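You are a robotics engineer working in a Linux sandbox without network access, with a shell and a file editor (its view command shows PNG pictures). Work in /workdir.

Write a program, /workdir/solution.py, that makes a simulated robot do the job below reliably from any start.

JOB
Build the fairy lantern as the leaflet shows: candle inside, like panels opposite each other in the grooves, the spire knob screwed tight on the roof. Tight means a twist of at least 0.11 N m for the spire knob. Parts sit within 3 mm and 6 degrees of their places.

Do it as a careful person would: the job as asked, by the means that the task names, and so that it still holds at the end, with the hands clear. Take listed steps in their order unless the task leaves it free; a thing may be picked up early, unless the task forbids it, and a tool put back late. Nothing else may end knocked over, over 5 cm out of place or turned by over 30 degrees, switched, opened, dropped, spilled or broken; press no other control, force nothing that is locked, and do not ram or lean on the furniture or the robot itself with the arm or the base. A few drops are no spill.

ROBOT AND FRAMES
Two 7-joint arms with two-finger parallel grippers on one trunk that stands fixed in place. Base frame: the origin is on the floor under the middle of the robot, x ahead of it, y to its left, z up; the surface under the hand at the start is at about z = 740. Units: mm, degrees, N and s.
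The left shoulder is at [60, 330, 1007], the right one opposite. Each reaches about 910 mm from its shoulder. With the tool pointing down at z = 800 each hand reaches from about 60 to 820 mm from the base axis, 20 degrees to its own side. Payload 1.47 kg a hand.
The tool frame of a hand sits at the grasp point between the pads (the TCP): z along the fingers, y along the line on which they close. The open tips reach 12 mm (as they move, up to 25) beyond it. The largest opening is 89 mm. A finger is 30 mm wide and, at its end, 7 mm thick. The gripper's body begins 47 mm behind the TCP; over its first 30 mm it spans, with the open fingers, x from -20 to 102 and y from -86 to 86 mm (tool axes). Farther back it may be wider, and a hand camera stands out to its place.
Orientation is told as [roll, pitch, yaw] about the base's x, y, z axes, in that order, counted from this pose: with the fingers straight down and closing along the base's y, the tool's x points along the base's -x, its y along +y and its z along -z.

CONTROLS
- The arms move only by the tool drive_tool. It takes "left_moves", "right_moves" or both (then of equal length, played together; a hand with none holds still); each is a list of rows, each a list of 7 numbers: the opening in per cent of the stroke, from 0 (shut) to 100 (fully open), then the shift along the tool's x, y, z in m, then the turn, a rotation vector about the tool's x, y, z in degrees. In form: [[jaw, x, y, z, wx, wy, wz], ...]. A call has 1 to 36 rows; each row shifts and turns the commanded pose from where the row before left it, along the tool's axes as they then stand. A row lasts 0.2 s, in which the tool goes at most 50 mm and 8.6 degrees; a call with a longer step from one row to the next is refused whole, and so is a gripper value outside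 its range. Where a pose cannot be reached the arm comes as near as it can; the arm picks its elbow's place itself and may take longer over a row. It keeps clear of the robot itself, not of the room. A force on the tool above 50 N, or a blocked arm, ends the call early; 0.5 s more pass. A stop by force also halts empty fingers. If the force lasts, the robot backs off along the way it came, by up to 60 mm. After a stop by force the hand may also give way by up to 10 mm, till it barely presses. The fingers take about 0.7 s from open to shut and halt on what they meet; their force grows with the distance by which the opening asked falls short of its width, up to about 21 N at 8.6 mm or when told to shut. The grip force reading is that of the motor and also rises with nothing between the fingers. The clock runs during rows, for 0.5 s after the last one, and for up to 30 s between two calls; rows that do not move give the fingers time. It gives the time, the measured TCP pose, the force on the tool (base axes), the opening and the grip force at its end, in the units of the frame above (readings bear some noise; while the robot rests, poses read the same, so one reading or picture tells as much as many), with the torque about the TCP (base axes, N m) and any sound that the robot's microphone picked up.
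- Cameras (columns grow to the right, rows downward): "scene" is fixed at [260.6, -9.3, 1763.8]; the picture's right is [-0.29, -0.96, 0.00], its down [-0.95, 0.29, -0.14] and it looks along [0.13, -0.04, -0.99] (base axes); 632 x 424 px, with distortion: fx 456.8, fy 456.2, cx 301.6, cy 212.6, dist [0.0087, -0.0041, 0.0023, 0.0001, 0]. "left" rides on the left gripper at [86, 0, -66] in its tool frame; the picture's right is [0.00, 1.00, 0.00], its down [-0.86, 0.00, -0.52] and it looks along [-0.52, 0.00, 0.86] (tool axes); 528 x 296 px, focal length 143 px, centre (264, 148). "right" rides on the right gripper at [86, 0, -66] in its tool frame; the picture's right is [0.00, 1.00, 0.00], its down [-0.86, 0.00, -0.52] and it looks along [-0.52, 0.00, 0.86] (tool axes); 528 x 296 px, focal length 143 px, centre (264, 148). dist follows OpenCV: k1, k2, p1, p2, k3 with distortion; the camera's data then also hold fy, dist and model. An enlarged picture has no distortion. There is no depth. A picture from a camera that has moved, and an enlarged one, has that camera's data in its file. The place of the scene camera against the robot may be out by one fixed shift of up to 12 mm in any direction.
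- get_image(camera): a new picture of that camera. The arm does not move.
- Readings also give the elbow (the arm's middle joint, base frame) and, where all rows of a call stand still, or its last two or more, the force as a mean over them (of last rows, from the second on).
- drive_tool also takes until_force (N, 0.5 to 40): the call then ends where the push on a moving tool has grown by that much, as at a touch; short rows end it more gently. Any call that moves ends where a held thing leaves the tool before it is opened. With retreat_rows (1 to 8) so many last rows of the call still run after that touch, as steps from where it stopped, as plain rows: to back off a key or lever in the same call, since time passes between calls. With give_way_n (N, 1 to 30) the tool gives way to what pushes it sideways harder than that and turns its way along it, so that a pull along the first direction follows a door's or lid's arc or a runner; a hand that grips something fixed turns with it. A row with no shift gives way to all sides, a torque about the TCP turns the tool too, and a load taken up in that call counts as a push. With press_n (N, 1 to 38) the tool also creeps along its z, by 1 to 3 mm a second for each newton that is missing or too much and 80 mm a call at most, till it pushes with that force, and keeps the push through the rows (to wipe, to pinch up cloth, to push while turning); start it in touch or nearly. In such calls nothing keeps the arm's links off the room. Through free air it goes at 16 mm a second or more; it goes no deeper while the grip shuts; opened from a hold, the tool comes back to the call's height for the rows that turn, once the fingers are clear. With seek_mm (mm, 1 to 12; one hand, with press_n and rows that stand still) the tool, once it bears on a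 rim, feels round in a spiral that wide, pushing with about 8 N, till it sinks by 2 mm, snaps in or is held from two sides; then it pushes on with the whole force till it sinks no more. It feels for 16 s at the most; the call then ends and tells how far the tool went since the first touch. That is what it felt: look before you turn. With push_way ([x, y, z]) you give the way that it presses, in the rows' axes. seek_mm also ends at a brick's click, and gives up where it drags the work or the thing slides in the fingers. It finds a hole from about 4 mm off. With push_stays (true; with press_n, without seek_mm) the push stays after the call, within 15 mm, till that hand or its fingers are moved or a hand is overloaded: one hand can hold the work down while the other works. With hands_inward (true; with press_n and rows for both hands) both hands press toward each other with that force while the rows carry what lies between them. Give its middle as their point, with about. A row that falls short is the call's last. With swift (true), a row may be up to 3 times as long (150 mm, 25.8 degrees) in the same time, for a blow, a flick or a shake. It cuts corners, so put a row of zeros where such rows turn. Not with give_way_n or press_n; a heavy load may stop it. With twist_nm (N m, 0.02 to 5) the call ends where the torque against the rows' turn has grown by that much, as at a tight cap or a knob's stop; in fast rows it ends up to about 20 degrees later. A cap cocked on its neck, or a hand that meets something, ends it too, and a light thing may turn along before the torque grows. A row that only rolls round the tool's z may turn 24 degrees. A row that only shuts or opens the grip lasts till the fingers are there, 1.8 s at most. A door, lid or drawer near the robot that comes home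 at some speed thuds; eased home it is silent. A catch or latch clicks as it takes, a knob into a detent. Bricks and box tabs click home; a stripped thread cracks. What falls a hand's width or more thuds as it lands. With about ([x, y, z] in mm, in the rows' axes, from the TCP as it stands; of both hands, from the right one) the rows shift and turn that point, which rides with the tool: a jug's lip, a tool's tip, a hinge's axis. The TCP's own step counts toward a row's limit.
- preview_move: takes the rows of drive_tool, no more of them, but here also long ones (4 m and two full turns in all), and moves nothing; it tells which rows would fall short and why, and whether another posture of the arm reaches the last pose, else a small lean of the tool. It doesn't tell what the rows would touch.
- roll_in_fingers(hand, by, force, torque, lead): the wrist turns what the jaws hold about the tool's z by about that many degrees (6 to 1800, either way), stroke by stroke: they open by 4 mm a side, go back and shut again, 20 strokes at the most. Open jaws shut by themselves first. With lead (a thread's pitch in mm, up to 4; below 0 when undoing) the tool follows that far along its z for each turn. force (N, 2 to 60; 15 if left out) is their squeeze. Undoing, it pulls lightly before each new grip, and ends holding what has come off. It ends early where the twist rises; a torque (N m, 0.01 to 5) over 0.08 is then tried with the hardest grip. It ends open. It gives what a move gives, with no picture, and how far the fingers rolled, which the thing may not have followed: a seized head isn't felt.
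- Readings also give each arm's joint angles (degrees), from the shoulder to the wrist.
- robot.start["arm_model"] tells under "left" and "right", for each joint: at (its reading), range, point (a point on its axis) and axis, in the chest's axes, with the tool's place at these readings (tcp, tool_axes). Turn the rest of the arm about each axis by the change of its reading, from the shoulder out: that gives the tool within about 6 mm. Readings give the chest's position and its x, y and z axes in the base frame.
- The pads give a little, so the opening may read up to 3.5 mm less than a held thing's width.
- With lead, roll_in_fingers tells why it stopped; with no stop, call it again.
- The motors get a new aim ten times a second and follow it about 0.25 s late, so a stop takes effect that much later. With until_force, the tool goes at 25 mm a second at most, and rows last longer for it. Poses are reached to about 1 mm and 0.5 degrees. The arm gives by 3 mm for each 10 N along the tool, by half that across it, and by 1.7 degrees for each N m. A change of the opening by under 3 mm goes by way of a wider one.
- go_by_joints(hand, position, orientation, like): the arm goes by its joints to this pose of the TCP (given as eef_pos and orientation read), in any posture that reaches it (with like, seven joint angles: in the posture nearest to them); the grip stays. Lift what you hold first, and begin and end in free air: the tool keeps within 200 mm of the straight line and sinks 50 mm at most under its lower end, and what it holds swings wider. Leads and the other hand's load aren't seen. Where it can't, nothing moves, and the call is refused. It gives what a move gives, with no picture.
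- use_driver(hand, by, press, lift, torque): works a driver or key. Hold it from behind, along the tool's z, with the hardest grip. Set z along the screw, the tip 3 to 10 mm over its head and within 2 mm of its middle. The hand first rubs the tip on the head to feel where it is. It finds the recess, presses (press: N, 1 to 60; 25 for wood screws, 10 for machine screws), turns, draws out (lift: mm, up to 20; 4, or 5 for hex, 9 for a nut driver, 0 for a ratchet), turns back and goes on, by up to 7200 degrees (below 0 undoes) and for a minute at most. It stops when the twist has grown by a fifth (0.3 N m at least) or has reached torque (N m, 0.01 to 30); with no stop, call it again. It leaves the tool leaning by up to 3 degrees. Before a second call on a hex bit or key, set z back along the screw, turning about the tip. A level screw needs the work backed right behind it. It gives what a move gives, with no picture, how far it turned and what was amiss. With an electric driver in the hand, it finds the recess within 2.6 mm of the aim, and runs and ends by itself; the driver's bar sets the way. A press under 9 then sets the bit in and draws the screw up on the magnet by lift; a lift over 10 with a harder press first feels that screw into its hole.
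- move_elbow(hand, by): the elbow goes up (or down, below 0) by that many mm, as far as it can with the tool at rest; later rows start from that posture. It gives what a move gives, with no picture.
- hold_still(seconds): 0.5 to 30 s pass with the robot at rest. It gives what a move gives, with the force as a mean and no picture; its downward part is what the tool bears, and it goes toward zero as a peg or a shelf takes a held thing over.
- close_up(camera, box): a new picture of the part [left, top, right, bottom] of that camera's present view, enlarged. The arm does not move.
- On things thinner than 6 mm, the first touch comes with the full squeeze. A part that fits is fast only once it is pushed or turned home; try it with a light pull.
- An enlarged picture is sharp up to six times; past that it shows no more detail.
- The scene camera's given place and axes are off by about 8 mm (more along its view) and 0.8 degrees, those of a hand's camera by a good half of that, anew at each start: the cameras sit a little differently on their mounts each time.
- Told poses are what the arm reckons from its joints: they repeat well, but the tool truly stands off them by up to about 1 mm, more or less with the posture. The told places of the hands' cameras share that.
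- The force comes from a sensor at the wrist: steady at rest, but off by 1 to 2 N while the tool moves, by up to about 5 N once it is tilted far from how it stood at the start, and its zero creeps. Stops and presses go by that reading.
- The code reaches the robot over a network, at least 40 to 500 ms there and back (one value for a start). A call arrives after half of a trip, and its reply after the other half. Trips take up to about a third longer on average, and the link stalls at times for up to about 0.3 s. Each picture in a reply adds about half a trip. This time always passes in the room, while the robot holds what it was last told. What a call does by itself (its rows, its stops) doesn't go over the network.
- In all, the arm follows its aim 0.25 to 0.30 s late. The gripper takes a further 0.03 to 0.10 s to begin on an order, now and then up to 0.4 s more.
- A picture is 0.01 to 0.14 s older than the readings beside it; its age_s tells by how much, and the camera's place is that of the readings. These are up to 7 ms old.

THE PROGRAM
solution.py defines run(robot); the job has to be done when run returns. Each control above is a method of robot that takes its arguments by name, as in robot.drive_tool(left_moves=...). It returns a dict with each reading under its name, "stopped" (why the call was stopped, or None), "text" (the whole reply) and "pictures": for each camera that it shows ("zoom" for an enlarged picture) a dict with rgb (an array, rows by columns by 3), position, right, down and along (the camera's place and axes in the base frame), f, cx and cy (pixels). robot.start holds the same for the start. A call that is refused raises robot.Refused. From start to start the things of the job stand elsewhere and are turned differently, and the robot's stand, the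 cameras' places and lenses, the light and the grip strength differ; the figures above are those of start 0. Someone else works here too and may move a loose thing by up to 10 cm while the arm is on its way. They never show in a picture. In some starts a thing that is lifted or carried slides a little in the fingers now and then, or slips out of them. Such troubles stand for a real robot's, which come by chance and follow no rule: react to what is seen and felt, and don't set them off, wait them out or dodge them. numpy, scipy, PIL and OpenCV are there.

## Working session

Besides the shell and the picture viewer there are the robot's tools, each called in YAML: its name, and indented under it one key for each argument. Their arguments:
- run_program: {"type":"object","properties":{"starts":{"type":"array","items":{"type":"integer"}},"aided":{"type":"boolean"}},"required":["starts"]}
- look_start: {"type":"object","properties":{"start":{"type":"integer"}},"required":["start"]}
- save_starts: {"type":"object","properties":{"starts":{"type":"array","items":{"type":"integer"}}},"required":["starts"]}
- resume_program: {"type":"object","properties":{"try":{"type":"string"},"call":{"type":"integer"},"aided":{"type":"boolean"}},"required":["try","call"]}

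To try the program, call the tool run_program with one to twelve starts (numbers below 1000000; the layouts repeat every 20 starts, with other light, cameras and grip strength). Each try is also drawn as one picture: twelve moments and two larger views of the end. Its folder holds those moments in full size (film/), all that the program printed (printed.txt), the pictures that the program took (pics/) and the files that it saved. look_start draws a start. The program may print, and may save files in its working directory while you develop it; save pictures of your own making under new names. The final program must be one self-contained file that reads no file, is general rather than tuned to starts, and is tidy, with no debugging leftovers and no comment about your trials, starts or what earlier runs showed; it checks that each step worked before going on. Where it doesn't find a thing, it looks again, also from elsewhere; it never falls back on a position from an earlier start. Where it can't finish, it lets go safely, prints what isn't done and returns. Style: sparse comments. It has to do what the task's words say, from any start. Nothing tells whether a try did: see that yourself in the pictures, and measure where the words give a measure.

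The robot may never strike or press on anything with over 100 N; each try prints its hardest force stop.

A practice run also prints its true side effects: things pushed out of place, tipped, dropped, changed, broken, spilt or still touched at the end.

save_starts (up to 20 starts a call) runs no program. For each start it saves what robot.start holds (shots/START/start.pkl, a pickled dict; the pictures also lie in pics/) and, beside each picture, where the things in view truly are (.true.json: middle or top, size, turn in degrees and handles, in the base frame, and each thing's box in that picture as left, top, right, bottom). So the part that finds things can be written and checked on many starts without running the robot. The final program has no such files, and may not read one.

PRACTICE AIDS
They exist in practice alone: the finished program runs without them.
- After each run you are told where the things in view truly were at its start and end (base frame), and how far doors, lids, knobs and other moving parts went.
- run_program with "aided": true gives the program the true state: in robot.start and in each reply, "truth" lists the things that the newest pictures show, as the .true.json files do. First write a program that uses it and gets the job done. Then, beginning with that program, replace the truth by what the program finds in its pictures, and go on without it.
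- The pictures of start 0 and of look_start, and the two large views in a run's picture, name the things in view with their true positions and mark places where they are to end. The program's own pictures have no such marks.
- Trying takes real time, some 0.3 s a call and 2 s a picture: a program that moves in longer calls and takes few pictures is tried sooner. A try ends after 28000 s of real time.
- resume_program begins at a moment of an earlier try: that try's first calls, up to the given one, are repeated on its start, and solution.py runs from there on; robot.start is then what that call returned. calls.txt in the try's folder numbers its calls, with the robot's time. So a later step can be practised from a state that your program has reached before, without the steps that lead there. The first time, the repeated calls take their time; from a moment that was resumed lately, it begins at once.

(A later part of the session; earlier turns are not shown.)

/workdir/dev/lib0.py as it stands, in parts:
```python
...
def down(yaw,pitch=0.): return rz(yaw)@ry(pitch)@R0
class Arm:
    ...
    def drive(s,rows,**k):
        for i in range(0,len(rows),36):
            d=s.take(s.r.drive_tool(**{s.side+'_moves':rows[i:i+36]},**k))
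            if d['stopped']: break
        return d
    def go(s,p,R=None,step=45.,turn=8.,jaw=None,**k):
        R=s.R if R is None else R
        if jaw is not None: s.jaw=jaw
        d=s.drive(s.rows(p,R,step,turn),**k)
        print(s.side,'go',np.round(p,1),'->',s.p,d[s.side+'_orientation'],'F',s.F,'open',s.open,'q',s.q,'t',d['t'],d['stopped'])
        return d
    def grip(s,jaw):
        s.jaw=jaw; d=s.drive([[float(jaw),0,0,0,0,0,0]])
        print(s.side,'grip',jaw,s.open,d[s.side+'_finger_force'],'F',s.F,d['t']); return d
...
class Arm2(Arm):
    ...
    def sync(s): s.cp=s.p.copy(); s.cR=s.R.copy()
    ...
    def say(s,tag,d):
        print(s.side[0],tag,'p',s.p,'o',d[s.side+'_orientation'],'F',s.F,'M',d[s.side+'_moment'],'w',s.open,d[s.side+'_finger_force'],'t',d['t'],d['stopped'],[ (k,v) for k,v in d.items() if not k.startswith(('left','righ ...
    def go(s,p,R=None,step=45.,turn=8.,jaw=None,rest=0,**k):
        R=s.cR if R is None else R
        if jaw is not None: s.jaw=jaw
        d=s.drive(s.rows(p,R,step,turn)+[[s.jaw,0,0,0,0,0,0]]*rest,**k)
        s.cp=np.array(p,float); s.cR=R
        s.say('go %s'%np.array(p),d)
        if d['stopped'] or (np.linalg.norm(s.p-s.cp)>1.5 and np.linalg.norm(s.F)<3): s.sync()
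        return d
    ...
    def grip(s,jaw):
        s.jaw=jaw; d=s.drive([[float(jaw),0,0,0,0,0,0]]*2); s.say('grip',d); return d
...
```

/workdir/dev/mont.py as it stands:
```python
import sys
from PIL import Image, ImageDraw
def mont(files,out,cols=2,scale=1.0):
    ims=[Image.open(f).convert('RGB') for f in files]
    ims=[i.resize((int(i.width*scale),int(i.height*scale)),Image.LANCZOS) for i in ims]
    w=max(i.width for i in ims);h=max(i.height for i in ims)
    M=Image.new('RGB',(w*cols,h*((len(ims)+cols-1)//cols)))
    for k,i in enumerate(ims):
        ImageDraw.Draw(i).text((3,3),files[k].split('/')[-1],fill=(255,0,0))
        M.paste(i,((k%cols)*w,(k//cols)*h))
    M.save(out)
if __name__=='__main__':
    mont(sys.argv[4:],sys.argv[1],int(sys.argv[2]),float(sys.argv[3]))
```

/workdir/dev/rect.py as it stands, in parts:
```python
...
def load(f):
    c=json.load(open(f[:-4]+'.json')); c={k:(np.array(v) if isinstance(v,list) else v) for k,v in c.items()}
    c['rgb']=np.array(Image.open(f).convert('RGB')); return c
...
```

resume_program:
  try: "005_start0"
  call: 194
  aided: true

```text
start 0: the program ran to its end; ended at 674 s after 83 calls; force stops 0; side effects: none; picture: runs/006_start0/film.png
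truly, at the start (base frame, mm): electric candle middle [289.0, -199.0, 777.0], turned -52.0 degrees; grooved post middle [330.0, 145.0, 813.0], turned -90.0 degrees; grooved post middle [400.0, 145.0, 813.0], turned -90.0 degrees; grooved post middle [470.0, 145.0, 813.0], turned -90.0 degrees; grooved post middle [540.0, 145.0, 813.0], turned -90.0 degrees; moon panel middle [327.0, 247.0, 803.0], turned -90.0 degrees; star panel middle [397.0, 247.0, 803.0], turned -90.0 degrees; moon panel middle [537.0, 247.0, 803.0], turned -90.0 degrees; star panel middle [467.0, 247.0, 803.0], turned -90.0 degrees; lantern roof middle [531.0, -205.0, 785.0], turned 75.0 degrees; spire knob middle [475.0, -333.0, 770.0], turned -38.0 degrees; lantern base middle [445.0, -15.0, 761.0], turned -90.0 degrees; lantern project board middle [435.0, -15.0, 754.0], turned -90.0 degrees; lantern leaflet middle [774.0, 68.0, 873.0], turned -82.0 degrees; purple t-shirt middle [625.0, 494.0, 775.0], its own corners (two of the hem, then the upper outer ends) [[668.0, 494.0, 745.0], [625.0, 510.0, 745.0], [576.0, 574.0, 745.0], [635.0, 388.0, 747.0]], the middle of its top edge [574.0, 470.0, 745.0], 20% lying open
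truly, at the end (base frame, mm): electric candle middle [446.0, -15.0, 791.0], turned -53.0 degrees; grooved post middle [488.0, -59.0, 821.0], turned -90.0 degrees; grooved post middle [402.0, -59.0, 821.0], turned -91.0 degrees; grooved post middle [488.0, 28.0, 821.0], turned -91.0 degrees; grooved post middle [402.0, 28.0, 821.0], turned -91.0 degrees; moon panel middle [402.0, -16.0, 820.0], turned -90.0 degrees; star panel middle [445.0, -59.0, 820.0], turned 179.0 degrees; moon panel middle [488.0, -16.0, 820.0], turned -91.0 degrees; star panel middle [446.0, 28.0, 820.0], turned 180.0 degrees; lantern roof middle [444.0, -16.0, 905.0], turned 89.0 degrees; spire knob middle [444.0, -16.0, 950.0], turned 75.0 degrees; lantern base middle [445.0, -15.0, 761.0], turned -90.0 degrees; lantern project board middle [435.0, -15.0, 754.0], turned -90.0 degrees; lantern leaflet middle [774.0, 68.0, 873.0], turned -82.0 degrees; purple t-shirt middle [625.0, 494.0, 775.0], its own corners (two of the hem, then the upper outer ends) [[668.0, 494.0, 745.0], [625.0, 510.0, 745.0], [576.0, 574.0, 745.0], [635.0, 388.0, 747.0]], the middle of its top edge [574.0, 470.0, 745.0], 20% lying open; shirt basket middle [620.0, 490.0, 765.0], turned -90.0 degrees
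 spire knob [445.0, -16.0, 955.0] 47.0 0 [936.0, 974.0]
r roll p [444.4 -17.8 960.4] o [-0.2, -0.2, 90.3] F [ 0.1 -0.2  0. ] M [0.02, 0.02, 0.0] w 39.6 0.0 t 467.0 None [('fingers rolled', 180.0), ('strokes', 3)]
   T spire knob [445.0, -16.0, 955.0] -130.0 0 [936.0, 974.0]
r roll p [444.3 -19.1 960.2] o [-0.4, -0.3, 90.2] F [0.3 0.  0. ] M [-0.01, 0.05, 0.0] w 40.7 0.0 t 489.9 None [('fingers rolled', 180.0), ('strokes', 3)]
   T spire knob [444.0, -16.0, 954.0] 51.0 0 [935.0, 973.0]
r roll p [444.6 -18.5 959.8] o [-0.4, -0.4, 90.2] F [0.2 0.  0.1] M [0.0, 0.04, -0.01] w 41.2 0.1 t 512.9 None [('fingers rolled', 180.0), ('strokes', 3)]
   T spire knob [445.0, -15.0, 954.0] -127.0 0 [935.0, 973.0]
r roll p [444.1 -19.  959.8] o [-0.3, -0.2, 90.3] F [ 0.2 -0.1  0.2] M [0.0, 0.04, -0.01] w 41.2 0.1 t 535.6 None [('fingers rolled', 180.0), ('strokes', 3)]
   T spire knob [445.0, -15.0, 953.0] 55.0 0 [934.0, 972.0]
r roll p [444.4 -19.6 960.1] o [-0.4, -0.4, 90.0] F [ 0.2 -0.1  0.4] M [-0.01, 0.04, 0.0] w 41.2 0.0 t 558.6 None [('fingers rolled', 180.0), ('strokes', 3)]
   T spire knob [445.0, -16.0, 953.0] -122.0 0 [934.0, 972.0]
r roll p [444.9 -19.7 960.3] o [-0.8, -0.2, 90.3] F [ 0.  -0.2  0.1] M [0.02, 0.01, 0.0] w 41.2 0.2 t 581.5 None [('fingers rolled', 180.0), ('strokes', 3)]
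   T spire knob [445.0, -16.0, 952.0] 60.0 0 [933.0, 971.0]
r roll p [445.6 -19.5 960.4] o [-0.5, -0.1, 89.9] F [ 0.2 -0.2  0.1] M [0.01, 0.03, 0.0] w 41.2 0.0 t 604.8 None [('fingers rolled', 180.0), ('strokes', 3)]
   T spire knob [445.0, -16.0, 952.0] -118.0 0 [933.0, 971.0]
r roll p [446.5 -19.4 960.2] o [-0.6, -0.2, 89.9] F [ 0.3 -0.4  0. ] M [0.05, 0.05, 0.0] w 41.2 0.0 t 627.7 None [('fingers rolled', 180.0), ('strokes', 3)]
   T spire knob [445.0, -16.0, 951.0] 65.0 0 [932.0, 970.0]
r roll p [445.6 -19.9 959.9] o [-0.5, 0.0, 90.1] F [ 0.2 -0.5 -0.2] M [0.06, 0.04, 0.0] w 41.2 0.1 t 650.0 None [('fingers rolled', 180.0), ('strokes', 3)]
   T spire knob [445.0, -16.0, 951.0] -112.0 0 [932.0, 970.0]
r roll p [444.8 -20.6 960.5] o [-0.4, -0.1, 89.8] F [ 0.1 -0.4  0.2] M [0.05, 0.02, 0.0] w 40.7 0.1 t 672.6 None [('fingers rolled', 180.0), ('strokes', 3)]
   T spire knob [444.0, -16.0, 950.0] 75.0 0 [931.0, 969.0]
r go [ 444.8  -20.6 1020.5] p [ 444.7  -20.2 1020.8] o [-0.4, -0.2, 89.8] F [ 0.1 -0.2 -0.5] M [0.01, 0.02, -0.01] w 53.6 0.1 t 673.7 None []
   T lantern roof [444.0, -16.0, 905.0] 89.0 0 [871.0, 939.0]
   T lantern base [445.0, -15.0, 761.0] -90.0 0 [751.0, 771.0]
```

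```bash
cd /workdir/runs/006_start0; cut -c1-175 printed.txt | grep -v -E 'F \[ ?-?0\.[0-9 ] +-?0\.[0-9 ]* +-?0\.[0-9 ]*\].*None' | head -48; grep -A24 -m1 'r roll' printed.txt | tail -5 | cut -c1-400; cd pics; python3 /workdir/dev/mont.py /workdir/pics/a.png 2 1.4 *zoom.png
```

```text
l go [444.8  27.8 866. ] p [444.3  28.8 872.6] o [-0.2, 0.4, -0.2] F [0.1 0.3 0.8] M [0.03, 0.04, 0.0] w 3.2 18.5 t 330.4 stopped in row 24 (left hand): the force on the tool 
   T star panel [445.0, 28.0, 820.0] 180.0 0 [771.0, 870.0]
   T moon panel [487.0, -15.0, 820.0] -90.0 0 [771.0, 870.0]
   T moon panel [402.0, -16.0, 820.0] -90.0 0 [771.0, 870.0]
   T star panel [445.0, -59.0, 820.0] -180.0 0 [771.0, 870.0]
   T lantern roof [531.0, -205.0, 785.0] 75.0 0 [751.0, 819.0]
r go [ 532.2 -205.1 1000. ] p [ 531.5 -204.9 1000.2] o [0.0, 0.1, -104.9] F [-0.1 -0.3 -1.5] M [0.03, -0.01, 0.01] w 29.9 20.8 t 343.4 None []
r go [ 400 -200 1050] p [ 399.1 -199.7 1048.4] o [0.0, 0.1, -89.8] F [ 0.4 -0.1 -2.3] M [-0.01, 0.09, 0.01] w 29.9 21.1 t 344.8 None []
r go [ 400 -200 1050] p [ 401.2 -200.6 1051.6] o [0.0, 0.0, 179.8] F [-0.1 -0.5 -1.4] M [0.06, -0.01, 0.0] w 29.9 20.9 t 347.9 None []
r go [ 400 -200 1050] p [ 399.4 -200.  1050. ] o [0.1, -0.1, 90.0] F [-0.2  0.  -1.7] M [0.0, -0.02, 0.01] w 29.9 21.1 t 350.9 None []
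r go [ 400 -200 1050] p [ 399.7 -199.7 1049.9] o [-0.1, -59.8, 90.1] F [ 0.1 -0.2 -1.4] M [-0.06, 0.02, 0.02] w 29.9 20.9 t 353.1 None []
r go [ 400 -200 1050] p [ 399.5 -199.7 1050.1] o [0.0, -0.1, 89.9] F [ 0.2  0.  -1.3] M [0.01, 0.03, 0.0] w 29.9 20.9 t 371.7 None []
r go [ 400 -200 1050] p [ 399.7 -199.4 1050. ] o [0.1, -0.1, 179.9] F [-0.3 -0.1 -1.4] M [0.01, -0.03, 0.0] w 29.9 21.1 t 374.7 None []
r go [ 400 -200 1050] p [ 399.8 -199.9 1050.2] o [0.2, -0.1, -90.0] F [ 0.3 -0.3 -1.7] M [0.03, 0.05, 0.0] w 29.9 20.8 t 377.7 None []
r go [ 446.2  -15.1 1020. ] p [ 445.3  -15.4 1019.8] o [0.1, -0.1, -90.1] F [-0.2 -0.1 -1.4] M [0.0, 0.01, 0.0] w 29.9 21.2 t 380.1 None []
r go [446.2 -15.1 957. ] p [446.3 -14.5 957. ] o [0.2, -0.1, -90.1] F [ 0.  -0.3 -1.5] M [0.04, 0.01, 0.01] w 29.9 20.7 t 382.4 None []
   T lantern roof [446.0, -15.0, 925.0] 90.0 0 [890.0, 959.0]
r go [446.2 -15.1 925. ] p [446.  -14.6 937.3] o [0.1, 0.1, -90.1] F [0.  0.2 0.4] M [0.07, 0.1, 0.02] w 29.9 20.2 t 387.8 stopped in row 23 (right hand): the force on the too
r go [446.2 -15.1 925. ] p [446.1 -14.7 937.3] o [0.1, 0.1, -90.1] F [-0.1 -0.2  0.5] M [0.12, 0.06, 0.02] w 29.9 20.9 t 389.5 stopped in row 6 (right hand): the force on the 
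   T lantern roof [446.0, -15.0, 905.0] 90.0 0 [871.0, 939.0]
   T grooved post [488.0, -58.0, 821.0] -88.0 0 [761.0, 881.0]
   T grooved post [402.0, -58.0, 821.0] -90.0 0 [761.0, 881.0]
   T grooved post [488.0, 28.0, 821.0] -90.0 0 [761.0, 881.0]
   T grooved post [402.0, 28.0, 821.0] -90.0 0 [761.0, 881.0]
   T spire knob [475.0, -333.0, 770.0] -38.0 0 [751.0, 789.0]
   T lantern roof [446.0, -15.0, 905.0] 90.0 0 [871.0, 939.0]
   T spire knob [447.0, -16.0, 964.0] 51.0 0 [945.0, 983.0]
r go [447.2 -15.1 955. ] p [446.4 -15.  963.5] o [0.0, 0.1, -90.0] F [ 0.1 -0.1  0.4] M [0.07, 0.13, 0.02] w 26.0 20.9 t 412.5 stopped in row 12 (right hand): the force on the
   T spire knob [446.0, -16.0, 956.0] 46.0 0 [937.0, 975.0]
r press p [446.9 -14.9 963.4] o [0.0, 0.1, -90.0] F [-0.6  0.1  3.7] M [0.01, 0.17, 0.02] w 26.0 20.6 t 414.0 None []
t: 421.8
left_eef_pos: [400.7, 299.2, 1049.2]
left_orientation: [0.0, 0.0, 89.8]
left_wrist_force: [0.1, 0.0, 0.1]
left_mean force: [0.0, -0.02, 0.07]
left_moment: [0.01, 0.01, 0.0]
left_opening: 88.8
left_finger_force: 0.1
left_joint angles: [-21.3, -29.0, 20.8, 128.7, 10.1, 78.9, -95.1]
left_elbow: [-25.8, 277.2, 1287.0]
right_eef_pos: [445.4, -16.5, 960.9]
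right_orientation: [0.0, 0.2, 90.3]
right_wrist_force: [0.2, -0.1, 0.0]
right_mean force: [0.23, -0.22, 0.49]
right_moment: [0.0, 0.04, 0.01]
right_opening: 40.7
right_finger_force: 0.0
right_joint angles: [33.9, 5.6, 5.5, 111.3, -0.7, 63.3, 129.4]
chest position: [-0.2, -0.2, 1007.0]
chest axes: [[1.0, 0.0, 0.0], [0.0, 1.0, 0.0], [0.0, 0.0, 1.0]]
fingers rolled: 180.0
strokes: 2
   T spire knob [446.0, -16.0, 956.0] -134.0 0 [937.0, 975.0]
```

View /workdir/pics/a.png

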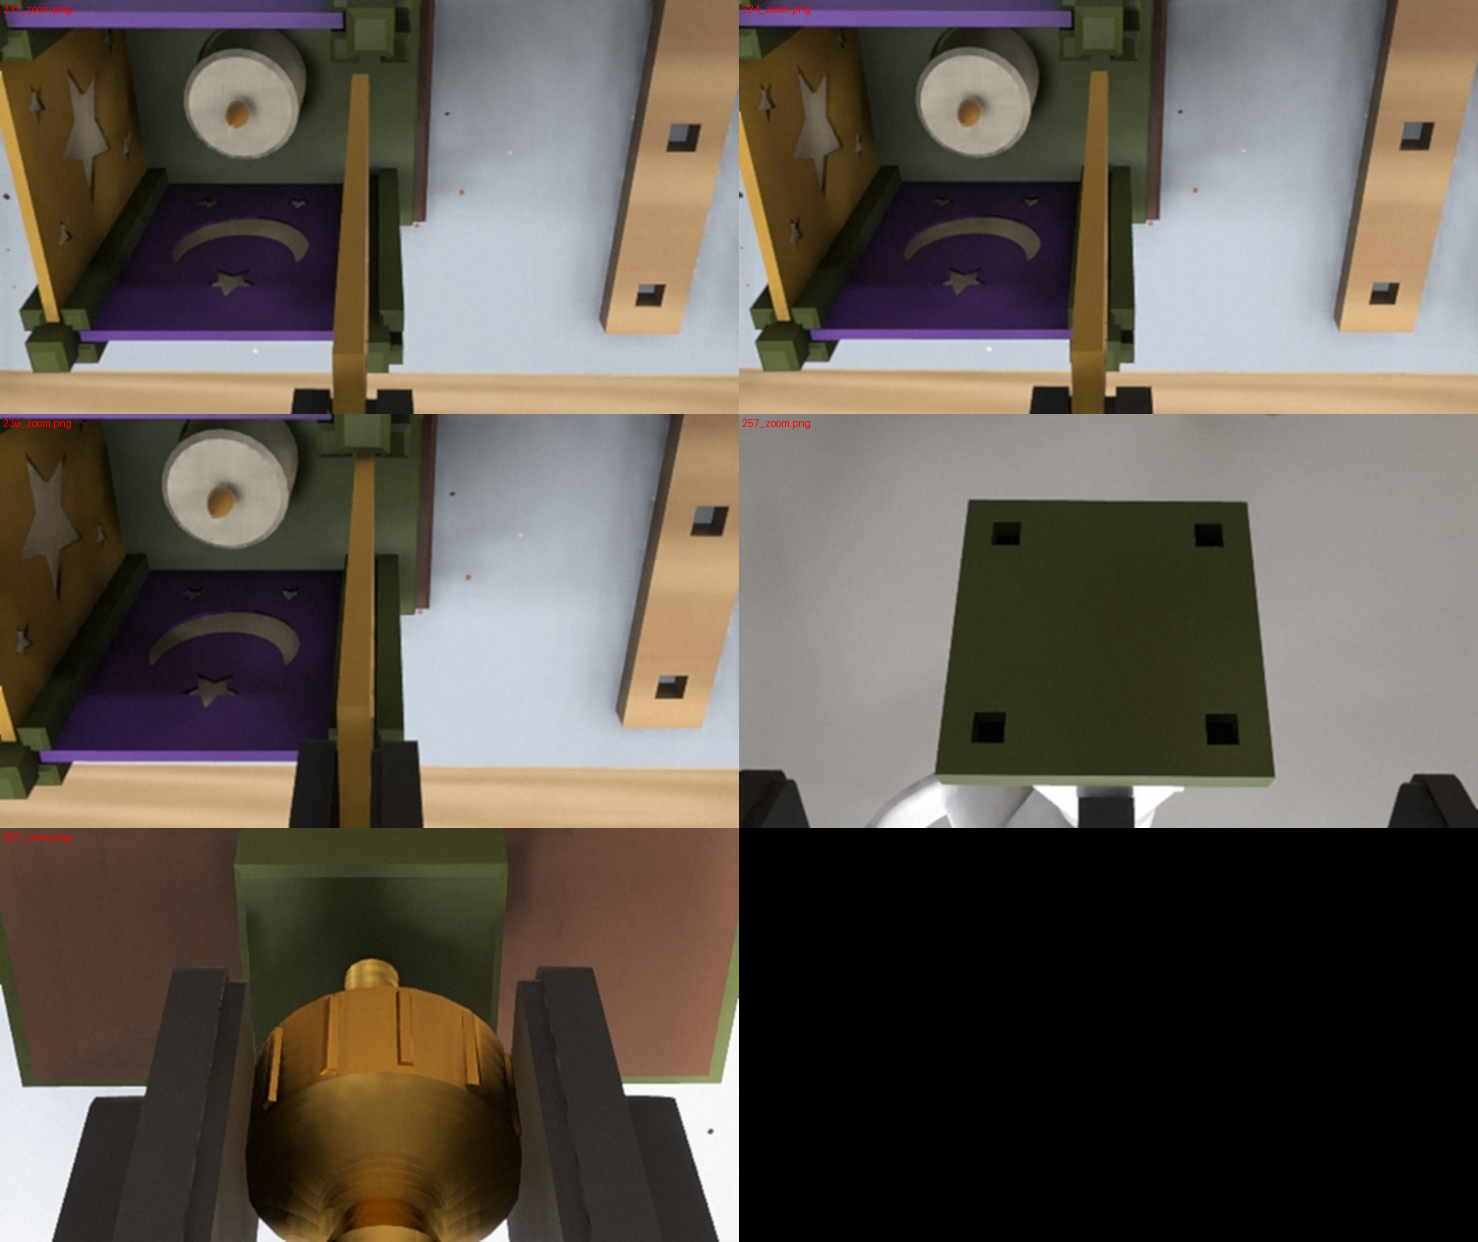

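```bash
cd /workdir; tail -7 runs/006_start0/calls.txt; cat dev/lib0.py > solution.py; cat >> solution.py <<'E'
def get(robot,cam,names):
    d=robot.get_image(camera=cam)
    print('   T',[(t['name'][-4:],t['centre'],t['yaw'],t['tilt']) for t in d['truth'] if t['name'][-4:] in names])
def run(robot):
    robot.start=robot.hold_still(seconds=.5)
    R=Arm2(robot,'right')
    R.go([446,-16,958],down(90)); R.go([446,-16,958],down(0));R.go([446,-16,958],down(-30))
    for k in range(3):
        R.grip(0); 
        for i in range(14):
            d=R.drive([[0,0,0,0,0,0,8]]*2+[[0,0,0,0,0,0,0]]*2); R.say('turn',d)
            if abs(d['right_moment'][2])>.06: 
                get(robot,'right',['knob','roof','base'])
            if abs(d['right_moment'][2])>.15: break
        else:
            R.grip(45); R.drive([[45,0,0,0,0,0,-16]]*14); continue
        break
    R.grip(45); get(robot,'right',['knob','roof','base','post','anel'])
    R.sync(); R.go(R.p+[0,0,60],jaw=60)
    get(robot,'right',['knob','roof','base'])
E
```

```text
271 650.0 s roll_in_fingers
272 650.1 s get_image
273 672.6 s roll_in_fingers
274 672.7 s get_image
275 673.7 s drive_tool
276 673.8 s get_image
277 673.9 s get_image
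```

resume_program:
  try: "006_start0"
  call: 274
  aided: true

```text
start 0: the program ran to its end; ended at 706 s after 31 calls; force stops 0; side effects: none; picture: runs/007_start0/film.png
truly, at the start (base frame, mm): electric candle middle [289.0, -199.0, 777.0], turned -52.0 degrees; grooved post middle [330.0, 145.0, 813.0], turned -90.0 degrees; grooved post middle [400.0, 145.0, 813.0], turned -90.0 degrees; grooved post middle [470.0, 145.0, 813.0], turned -90.0 degrees; grooved post middle [540.0, 145.0, 813.0], turned -90.0 degrees; moon panel middle [327.0, 247.0, 803.0], turned -90.0 degrees; star panel middle [397.0, 247.0, 803.0], turned -90.0 degrees; moon panel middle [537.0, 247.0, 803.0], turned -90.0 degrees; star panel middle [467.0, 247.0, 803.0], turned -90.0 degrees; lantern roof middle [531.0, -205.0, 785.0], turned 75.0 degrees; spire knob middle [475.0, -333.0, 770.0], turned -38.0 degrees; lantern base middle [445.0, -15.0, 761.0], turned -90.0 degrees; lantern project board middle [435.0, -15.0, 754.0], turned -90.0 degrees; lantern leaflet middle [774.0, 68.0, 873.0], turned -82.0 degrees; purple t-shirt middle [625.0, 494.0, 775.0], its own corners (two of the hem, then the upper outer ends) [[668.0, 494.0, 745.0], [625.0, 510.0, 745.0], [576.0, 574.0, 745.0], [635.0, 388.0, 747.0]], the middle of its top edge [574.0, 470.0, 745.0], 20% lying open
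truly, at the end (base frame, mm): electric candle middle [446.0, -15.0, 791.0], turned -53.0 degrees; grooved post middle [488.0, -59.0, 821.0], turned -91.0 degrees; grooved post middle [402.0, -58.0, 821.0], turned -91.0 degrees; grooved post middle [488.0, 27.0, 821.0], turned -91.0 degrees; grooved post middle [402.0, 28.0, 821.0], turned -92.0 degrees; moon panel middle [402.0, -15.0, 820.0], turned -91.0 degrees; star panel middle [444.0, -59.0, 820.0], turned 179.0 degrees; moon panel middle [488.0, -16.0, 820.0], turned -91.0 degrees; star panel middle [446.0, 28.0, 820.0], turned 179.0 degrees; lantern roof middle [445.0, -15.0, 905.0], turned 88.0 degrees; spire knob middle [445.0, -15.0, 950.0], turned 45.0 degrees; lantern base middle [445.0, -15.0, 761.0], turned -90.0 degrees; lantern project board middle [435.0, -15.0, 754.0], turned -90.0 degrees; lantern leaflet middle [774.0, 68.0, 873.0], turned -82.0 degrees; purple t-shirt middle [625.0, 494.0, 775.0], its own corners (two of the hem, then the upper outer ends) [[668.0, 494.0, 745.0], [625.0, 510.0, 745.0], [576.0, 574.0, 745.0], [635.0, 388.0, 747.0]], the middle of its top edge [574.0, 470.0, 745.0], 20% lying open; shirt basket middle [620.0, 490.0, 765.0], turned -90.0 degrees
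.2, 0.0, -4.9] F [ 0.2 -0.7  0. ] M [0.07, 0.03, 0.0] w 26.5 20.8 t 688.1 None []
r turn p [445.8 -15.4 956.9] o [-0.2, 0.0, -4.9] F [ 0.3 -0.7  0.1] M [0.08, 0.05, 0.0] w 26.5 21.3 t 688.9 None []
r turn p [445.8 -15.4 956.9] o [-0.2, 0.0, -4.9] F [ 0.3 -0.6 -0.1] M [0.06, 0.04, 0.0] w 26.5 20.9 t 689.7 None []
r turn p [445.8 -15.4 956.9] o [-0.2, 0.0, -4.9] F [ 0.2 -0.7  0. ] M [0.07, 0.04, 0.0] w 26.5 20.9 t 690.5 None []
r turn p [445.8 -15.4 956.9] o [-0.2, 0.0, -4.9] F [ 0.3 -0.7  0.2] M [0.08, 0.04, 0.0] w 26.5 20.7 t 691.3 None []
r turn p [445.8 -15.4 956.9] o [-0.2, 0.0, -4.9] F [ 0.2 -0.7  0.1] M [0.08, 0.03, 0.0] w 26.5 20.9 t 692.1 None []
r turn p [445.8 -15.4 956.9] o [-0.2, 0.0, -4.9] F [ 0.2 -0.6  0.1] M [0.07, 0.03, 0.0] w 26.5 21.1 t 692.9 None []
r grip p [445.8 -15.4 956.9] o [-0.2, 0.0, -4.9] F [ 0.4 -0.4  0.1] M [0.05, 0.06, -0.01] w 40.0 0.1 t 694.1 None []
r grip p [446.  -15.2 956.9] o [0.1, -0.2, -140.8] F [-0.1  0.   0.1] M [0.06, 0.03, 0.0] w 26.9 21.1 t 698.7 None []
r turn p [446.2 -15.5 957.2] o [0.2, -0.1, -156.8] F [ 0.1 -0.3  0.1] M [0.03, 0.01, 0.04] w 26.5 20.5 t 700.0 None []
r turn p [445.6 -15.3 957.2] o [0.2, -0.1, -172.6] F [ 0.4 -0.4  0.2] M [0.05, 0.07, 0.14] w 26.0 20.5 t 701.4 None []
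   T [('roof', [444.0, -16.0, 905.0], 86.0, 0), ('knob', [444.0, -15.0, 951.0], 52.0, 0), ('base', [445.0, -15.0, 761.0], -90.0, 0)]
r turn p [446.1 -15.6 957.2] o [0.2, -0.1, 171.5] F [ 0.3 -0.5  0. ] M [0.03, 0.04, 0.23] w 26.5 20.7 t 703.0 None []
   T [('roof', [444.0, -15.0, 905.0], 86.0, 0), ('knob', [444.0, -15.0, 951.0], 42.0, 0), ('base', [445.0, -15.0, 761.0], -90.0, 0)]
r grip p [445.8 -15.4 957. ] o [0.2, -0.1, 171.0] F [ 0.4 -0.3  0.2] M [0.04, 0.06, -0.01] w 40.0 0.0 t 704.3 None []
   T [('post', [488.0, -59.0, 821.0], -91.0, 0), ('post', [402.0, -58.0, 821.0], -91.0, 0), ('post', [488.0, 27.0, 821.0], -91.0, 0), ('post', [402.0, 28.0, 821.0], -92.0, 0), ('anel', [402.0, -15.0, 820.0], -91.0, 0), ('anel', [444.0, -59.0, 820.0], 179.0, 0), ('anel', [488.0, -16.0, 820.0], -91.0, 0), ('anel', [446.0, 28.0, 820.0], 179.0, 0), ('roof', [445.0, -15.0, 905.0], 88.0, 0), ('knob', [445.0, -15.0, 950.0], 45.0, 0), ('base', [445.0, -15.0, 761.0], -90.0, 0)]
r go [ 445.8  -15.4 1017. ] p [ 445.4  -15.8 1016.9] o [0.2, -0.1, 170.9] F [ 0.3 -0.4 -0.2] M [0.06, 0.04, 0.0] w 53.1 0.2 t 705.4 None []
   T [('roof', [445.0, -15.0, 905.0], 88.0, 0), ('knob', [445.0, -15.0, 950.0], 45.0, 0), ('base', [445.0, -15.0, 761.0], -90.0, 0)]
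```

```bash
cd /workdir/runs/007_start0; cut -c1-200 printed.txt
```

```text
r go [446 -16 958] p [446.3 -15.7 957.9] o [0.1, 0.1, 90.2] F [-0.3 -0.4  0. ] M [0.05, -0.04, -0.01] w 40.7 0.2 t 674.6 None []
r go [446 -16 958] p [446.  -14.7 957.9] o [-0.2, 0.0, 0.1] F [ 0.  -0.2  0.2] M [0.03, 0.01, -0.01] w 40.7 0.1 t 679.4 None []
r go [446 -16 958] p [445.6 -14.9 957. ] o [-0.3, 0.0, -4.8] F [ 0.  -0.3 -0.1] M [0.05, 0.02, 0.0] w 40.7 0.0 t 680.5 None []
r grip p [445.8 -15.4 957. ] o [-0.2, 0.1, -4.9] F [ 0.2 -0.9  0.1] M [0.11, 0.05, 0.0] w 26.5 21.0 t 681.8 None []
r turn p [445.8 -15.4 957. ] o [-0.2, 0.1, -4.9] F [ 0.2 -0.9  0.2] M [0.1, 0.04, 0.0] w 26.5 21.2 t 682.6 None []
r turn p [445.8 -15.4 957. ] o [-0.2, 0.1, -4.9] F [ 0.2 -0.7  0.1] M [0.08, 0.05, 0.0] w 26.5 20.9 t 683.4 None []
r turn p [445.8 -15.4 957. ] o [-0.2, 0.1, -4.9] F [ 0.3 -0.7  0.1] M [0.08, 0.05, 0.0] w 26.5 20.8 t 684.2 None []
r turn p [445.8 -15.4 957. ] o [-0.2, 0.1, -4.9] F [ 0.2 -0.8  0.2] M [0.09, 0.04, 0.0] w 26.5 20.9 t 685.0 None []
r turn p [445.8 -15.4 957. ] o [-0.2, 0.0, -4.9] F [ 0.3 -0.8  0.1] M [0.09, 0.05, 0.0] w 26.5 20.8 t 685.8 None []
r turn p [445.8 -15.4 957. ] o [-0.2, 0.0, -4.9] F [ 0.2 -0.8  0.1] M [0.08, 0.03, 0.0] w 26.5 21.3 t 686.6 None []
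r turn p [445.8 -15.4 957. ] o [-0.2, 0.0, -4.9] F [ 0.2 -0.7  0.1] M [0.08, 0.03, 0.0] w 26.5 20.9 t 687.4 None []
r turn p [445.8 -15.4 956.9] o [-0.2, 0.0, -4.9] F [ 0.2 -0.7  0. ] M [0.07, 0.03, 0.0] w 26.5 20.8 t 688.1 None []
r turn p [445.8 -15.4 956.9] o [-0.2, 0.0, -4.9] F [ 0.3 -0.7  0.1] M [0.08, 0.05, 0.0] w 26.5 21.3 t 688.9 None []
r turn p [445.8 -15.4 956.9] o [-0.2, 0.0, -4.9] F [ 0.3 -0.6 -0.1] M [0.06, 0.04, 0.0] w 26.5 20.9 t 689.7 None []
r turn p [445.8 -15.4 956.9] o [-0.2, 0.0, -4.9] F [ 0.2 -0.7  0. ] M [0.07, 0.04, 0.0] w 26.5 20.9 t 690.5 None []
r turn p [445.8 -15.4 956.9] o [-0.2, 0.0, -4.9] F [ 0.3 -0.7  0.2] M [0.08, 0.04, 0.0] w 26.5 20.7 t 691.3 None []
r turn p [445.8 -15.4 956.9] o [-0.2, 0.0, -4.9] F [ 0.2 -0.7  0.1] M [0.08, 0.03, 0.0] w 26.5 20.9 t 692.1 None []
r turn p [445.8 -15.4 956.9] o [-0.2, 0.0, -4.9] F [ 0.2 -0.6  0.1] M [0.07, 0.03, 0.0] w 26.5 21.1 t 692.9 None []
r grip p [445.8 -15.4 956.9] o [-0.2, 0.0, -4.9] F [ 0.4 -0.4  0.1] M [0.05, 0.06, -0.01] w 40.0 0.1 t 694.1 None []
r grip p [446.  -15.2 956.9] o [0.1, -0.2, -140.8] F [-0.1  0.   0.1] M [0.06, 0.03, 0.0] w 26.9 21.1 t 698.7 None []
r turn p [446.2 -15.5 957.2] o [0.2, -0.1, -156.8] F [ 0.1 -0.3  0.1] M [0.03, 0.01, 0.04] w 26.5 20.5 t 700.0 None []
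r turn p [445.6 -15.3 957.2] o [0.2, -0.1, -172.6] F [ 0.4 -0.4  0.2] M [0.05, 0.07, 0.14] w 26.0 20.5 t 701.4 None []
   T [('roof', [444.0, -16.0, 905.0], 86.0, 0), ('knob', [444.0, -15.0, 951.0], 52.0, 0), ('base', [445.0, -15.0, 761.0], -90.0, 0)]
r turn p [446.1 -15.6 957.2] o [0.2, -0.1, 171.5] F [ 0.3 -0.5  0. ] M [0.03, 0.04, 0.23] w 26.5 20.7 t 703.0 None []
   T [('roof', [444.0, -15.0, 905.0], 86.0, 0), ('knob', [444.0, -15.0, 951.0], 42.0, 0), ('base', [445.0, -15.0, 761.0], -90.0, 0)]
r grip p [445.8 -15.4 957. ] o [0.2, -0.1, 171.0] F [ 0.4 -0.3  0.2] M [0.04, 0.06, -0.01] w 40.0 0.0 t 704.3 None []
   T [('post', [488.0, -59.0, 821.0], -91.0, 0), ('post', [402.0, -58.0, 821.0], -91.0, 0), ('post', [488.0, 27.0, 821.0], -91.0, 0), ('post', [402.0, 28.0, 821.0], -92.0, 0), ('anel', [402.0, -15.0, 
r go [ 445.8  -15.4 1017. ] p [ 445.4  -15.8 1016.9] o [0.2, -0.1, 170.9] F [ 0.3 -0.4 -0.2] M [0.06, 0.04, 0.0] w 53.1 0.2 t 705.4 None []
   T [('roof', [445.0, -15.0, 905.0], 88.0, 0), ('knob', [445.0, -15.0, 950.0], 45.0, 0), ('base', [445.0, -15.0, 761.0], -90.0, 0)]
```

```bash
cd /workdir; python3 dev/mont.py pics/a.png 4 0.9 $(for s in $(seq 0 19); do echo shots/$s/pics/000_right.png; done)
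```

```text
(no output)
```

View /workdir/pics/a.png

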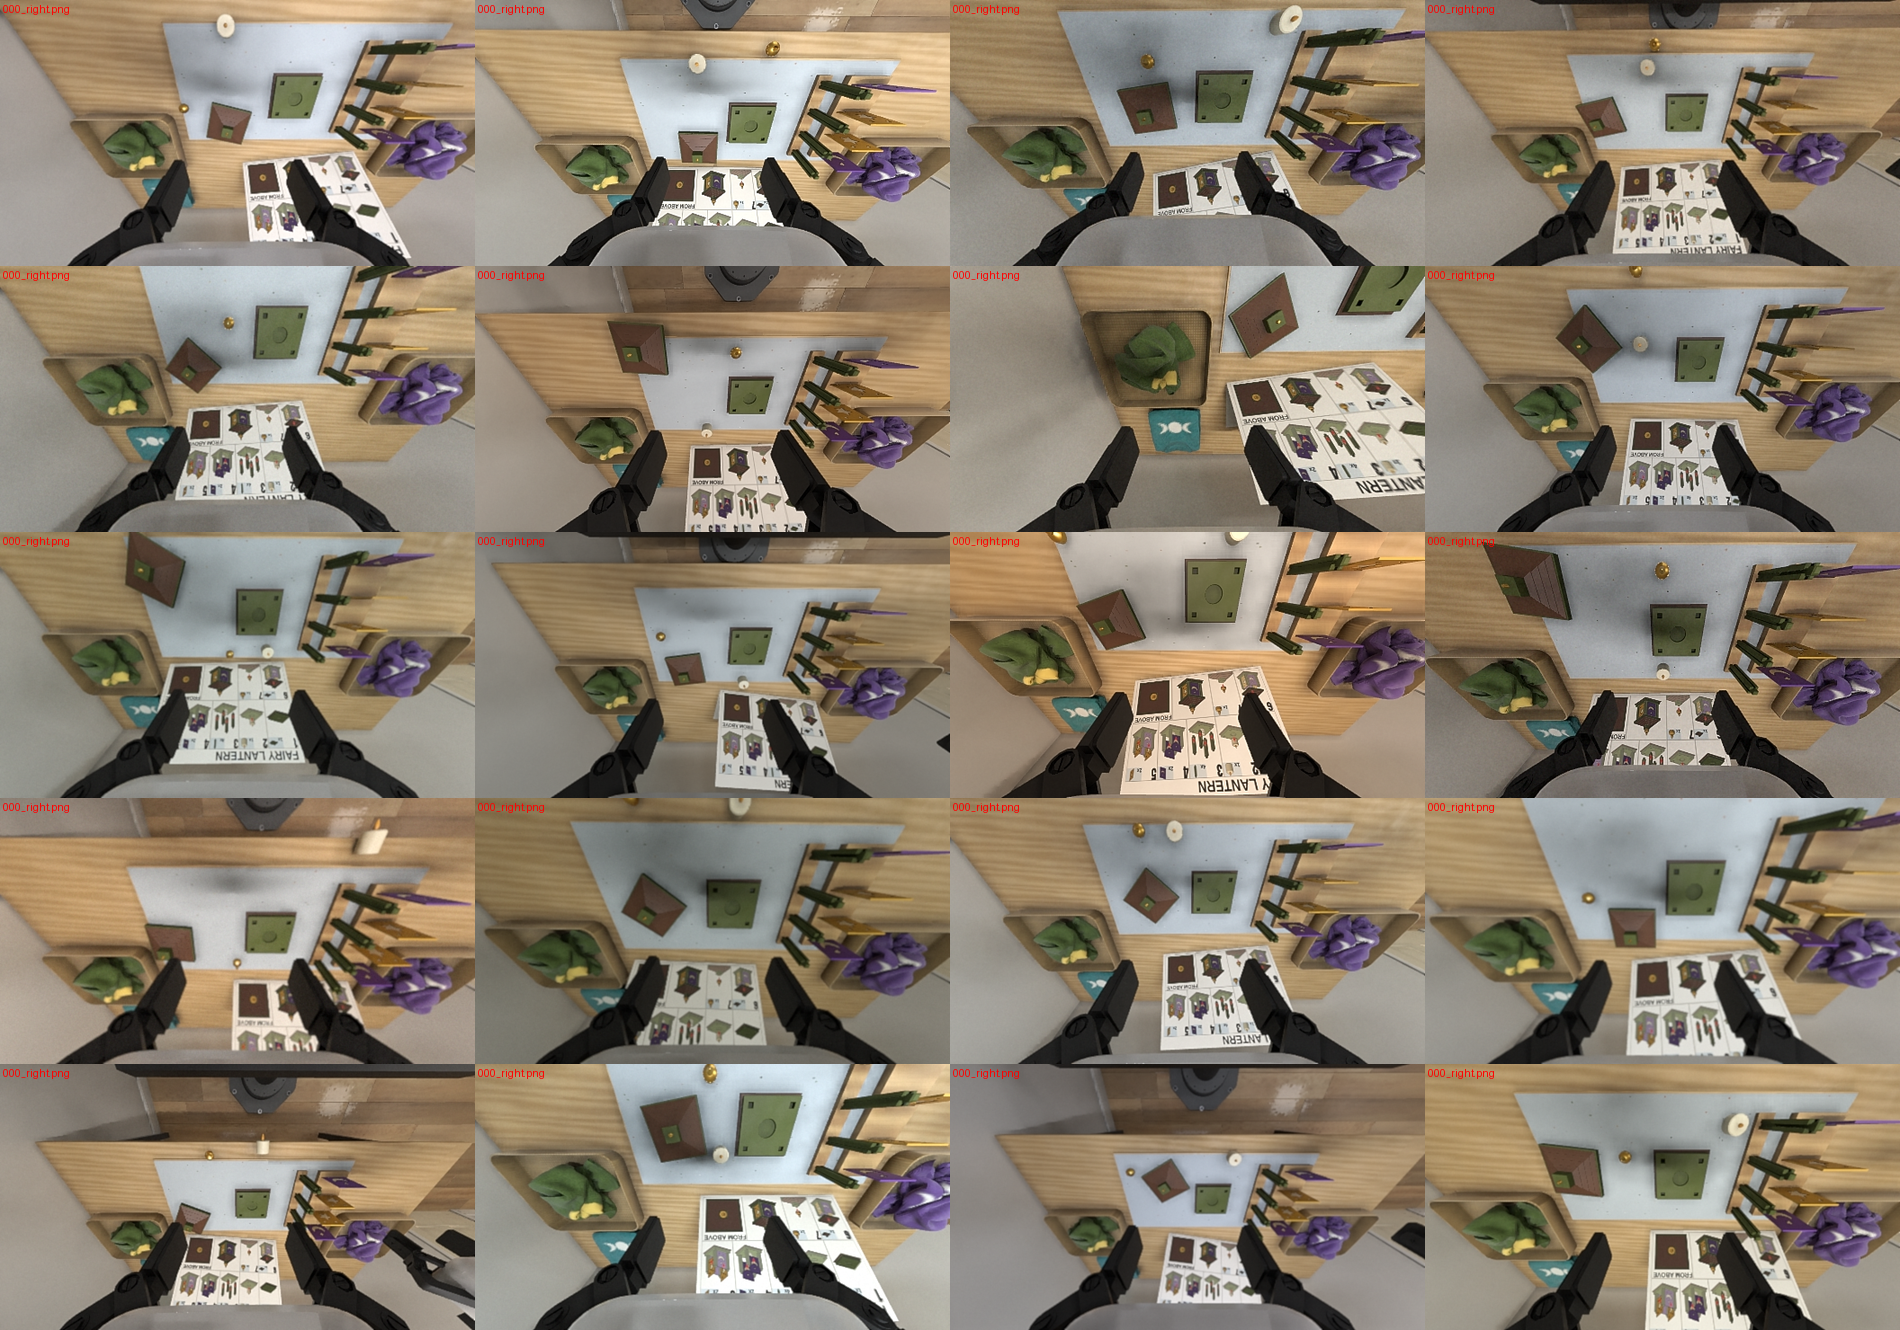

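```bash
cd /workdir; cat > dev/mounts.py <<'E'
import pickle,numpy as np,json
from scipy.spatial.transform import Rotation as Rot
np.set_printoptions(precision=2,suppress=True,linewidth=200)
R0=np.diag([-1.,1,-1])
def proj(c,P):
    d=np.array(P,float)-c['position']; z=d@c['along']
    return np.stack([c['cx']+c['f']*(d@c['right'])/z,c['cy']+c['f']*(d@c['down'])/z],-1)
for s in range(20):
    d=pickle.load(open(f'shots/{s}/start.pkl','rb')); o=f'{s:2d} '
    for side in ('left','right'):
        R=Rot.from_euler('xyz',d[side+'_orientation'],degrees=True).as_matrix()@R0; c=d['pictures'][side]
        a=R.T@c['along']; r=R.T@c['right']
        o+=f"{np.round(R.T@(c['position']-d[side+'_eef_pos']),0)} tilt {np.degrees(np.arctan2(-a[0],a[2])):.1f} {a[1]:.2f} {r[0]:.2f} | "
    print(o)
E
python3 dev/mounts.py
```

```text
 0 [ 87.  -1. -66.] tilt 31.1 -0.00 -0.00 | [ 85.  -0. -65.] tilt 31.2 -0.00 0.00 | 
 1 [ 86.  -0. -66.] tilt 31.1 0.00 0.00 | [ 86.   1. -64.] tilt 31.1 0.00 0.00 | 
 2 [ 87.  -1. -67.] tilt 31.2 0.00 0.00 | [ 85.  -1. -65.] tilt 31.1 0.00 0.00 | 
 3 [ 87.  -0. -67.] tilt 31.2 0.00 0.00 | [ 86.  -1. -66.] tilt 31.2 0.00 0.00 | 
 4 [ 87.   1. -66.] tilt 31.1 -0.00 -0.00 | [ 87.  -1. -66.] tilt 31.2 -0.00 -0.00 | 
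 5 [ 87.  -1. -66.] tilt 31.0 0.00 -0.00 | [ 85.   0. -65.] tilt 31.1 0.00 -0.00 | 
 6 [ 87.  -1. -67.] tilt 31.0 -0.00 0.00 | [ 86.  -1. -66.] tilt 31.2 -0.00 0.00 | 
 7 [ 86.  -1. -67.] tilt 31.2 0.00 0.00 | [ 85.   0. -66.] tilt 31.1 0.00 0.00 | 
 8 [ 88.  -0. -67.] tilt 31.2 0.00 0.00 | [ 86.  -1. -65.] tilt 31.2 -0.00 0.00 | 
 9 [ 86.   1. -66.] tilt 31.2 0.00 0.00 | [ 87.   1. -65.] tilt 31.2 0.00 0.00 | 
10 [ 86.  -0. -66.] tilt 31.1 0.00 0.00 | [ 86.   1. -66.] tilt 31.1 0.00 0.00 | 
11 [ 86.   1. -66.] tilt 31.1 -0.00 0.00 | [ 87.   1. -66.] tilt 31.1 0.00 0.00 | 
12 [ 87.  -0. -66.] tilt 31.1 -0.00 -0.00 | [ 86.  -1. -66.] tilt 31.2 -0.00 -0.00 | 
13 [ 87.  -1. -66.] tilt 31.0 -0.00 0.00 | [ 85.  -1. -65.] tilt 31.1 -0.00 -0.00 | 
14 [ 86.  -1. -67.] tilt 31.2 -0.00 -0.00 | [ 86.   1. -66.] tilt 31.2 0.00 0.00 | 
15 [ 87.  -1. -67.] tilt 31.0 -0.00 -0.00 | [ 86.  -0. -66.] tilt 31.1 -0.00 0.00 | 
16 [ 86.  -1. -66.] tilt 31.1 0.00 0.00 | [ 85.  -0. -65.] tilt 31.1 0.00 0.00 | 
17 [ 85.  -1. -67.] tilt 31.2 0.00 0.00 | [ 87.   0. -65.] tilt 31.3 0.00 0.00 | 
18 [ 86.   1. -66.] tilt 31.1 0.00 0.00 | [ 88.   0. -66.] tilt 31.1 0.00 0.00 | 
19 [ 86.   0. -66.] tilt 31.1 0.00 0.00 | [ 87.   1. -65.] tilt 31.2 0.00 0.00 | 
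```

```bash
cd /workdir; python3 - <<'E'
import pickle,numpy as np
np.set_printoptions(precision=2,suppress=True,linewidth=200)
from scipy.spatial.transform import Rotation as Rot
for d in pickle.load(open('runs/003_start0/cal.pkl','rb'))[::2]:
    c=d['pic']; A=d['R'].T@np.c_[c['right'],c['down'],c['along']]
    print(d['side'],d['R'].T@(c['position']-d['p']),Rot.from_matrix(A).as_euler('xyz',degrees=True),c['age_s'])
E
python3 - <<'E'
import json
for n in ('057','058'):
    import glob
print(sorted(glob.glob('/workdir/runs/003_start0/pics/05*')))
E
```

```text
right [ 85.2   -0.23 -65.8 ] [-31.15   0.04  90.06] 0.045
right [ 85.29   0.31 -65.3 ] [-31.11  -0.1   89.95] 0.024
right [ 86.33   0.99 -65.5 ] [-31.15   0.01  89.91] 0.048
right [ 86.98   1.07 -65.36] [-31.12   0.06  89.98] 0.021
right [ 87.27   0.37 -65.3 ] [-31.26   0.08  90.16] 0.044
right [ 87.32  -0.72 -65.65] [-31.09   0.04  89.96] 0.041
right [ 86.86  -1.96 -65.39] [-31.13  -0.02  90.02] 0.037
right [ 86.29  -0.5  -65.96] [-31.1    0.04  89.96] 0.044
left [ 86.53  -1.33 -66.14] [-31.04   0.    89.99] 0.019
left [ 87.6   -0.31 -66.26] [-31.07   0.    89.99] 0.042
left [ 87.16   0.21 -66.15] [-31.18   0.07  90.02] 0.038
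left [ 87.12   1.34 -66.03] [-31.16   0.07  90.04] 0.035
left [ 86.28   0.84 -66.38] [-31.16   0.03  89.97] 0.048
left [ 85.13   0.49 -68.16] [-30.92   0.1   90.06] 0.045
left [ 85.41  -0.32 -66.98] [-31.13   0.01  90.04] 0.025
['/workdir/runs/003_start0/pics/058_zoom.json', '/workdir/runs/003_start0/pics/058_zoom.png']
```

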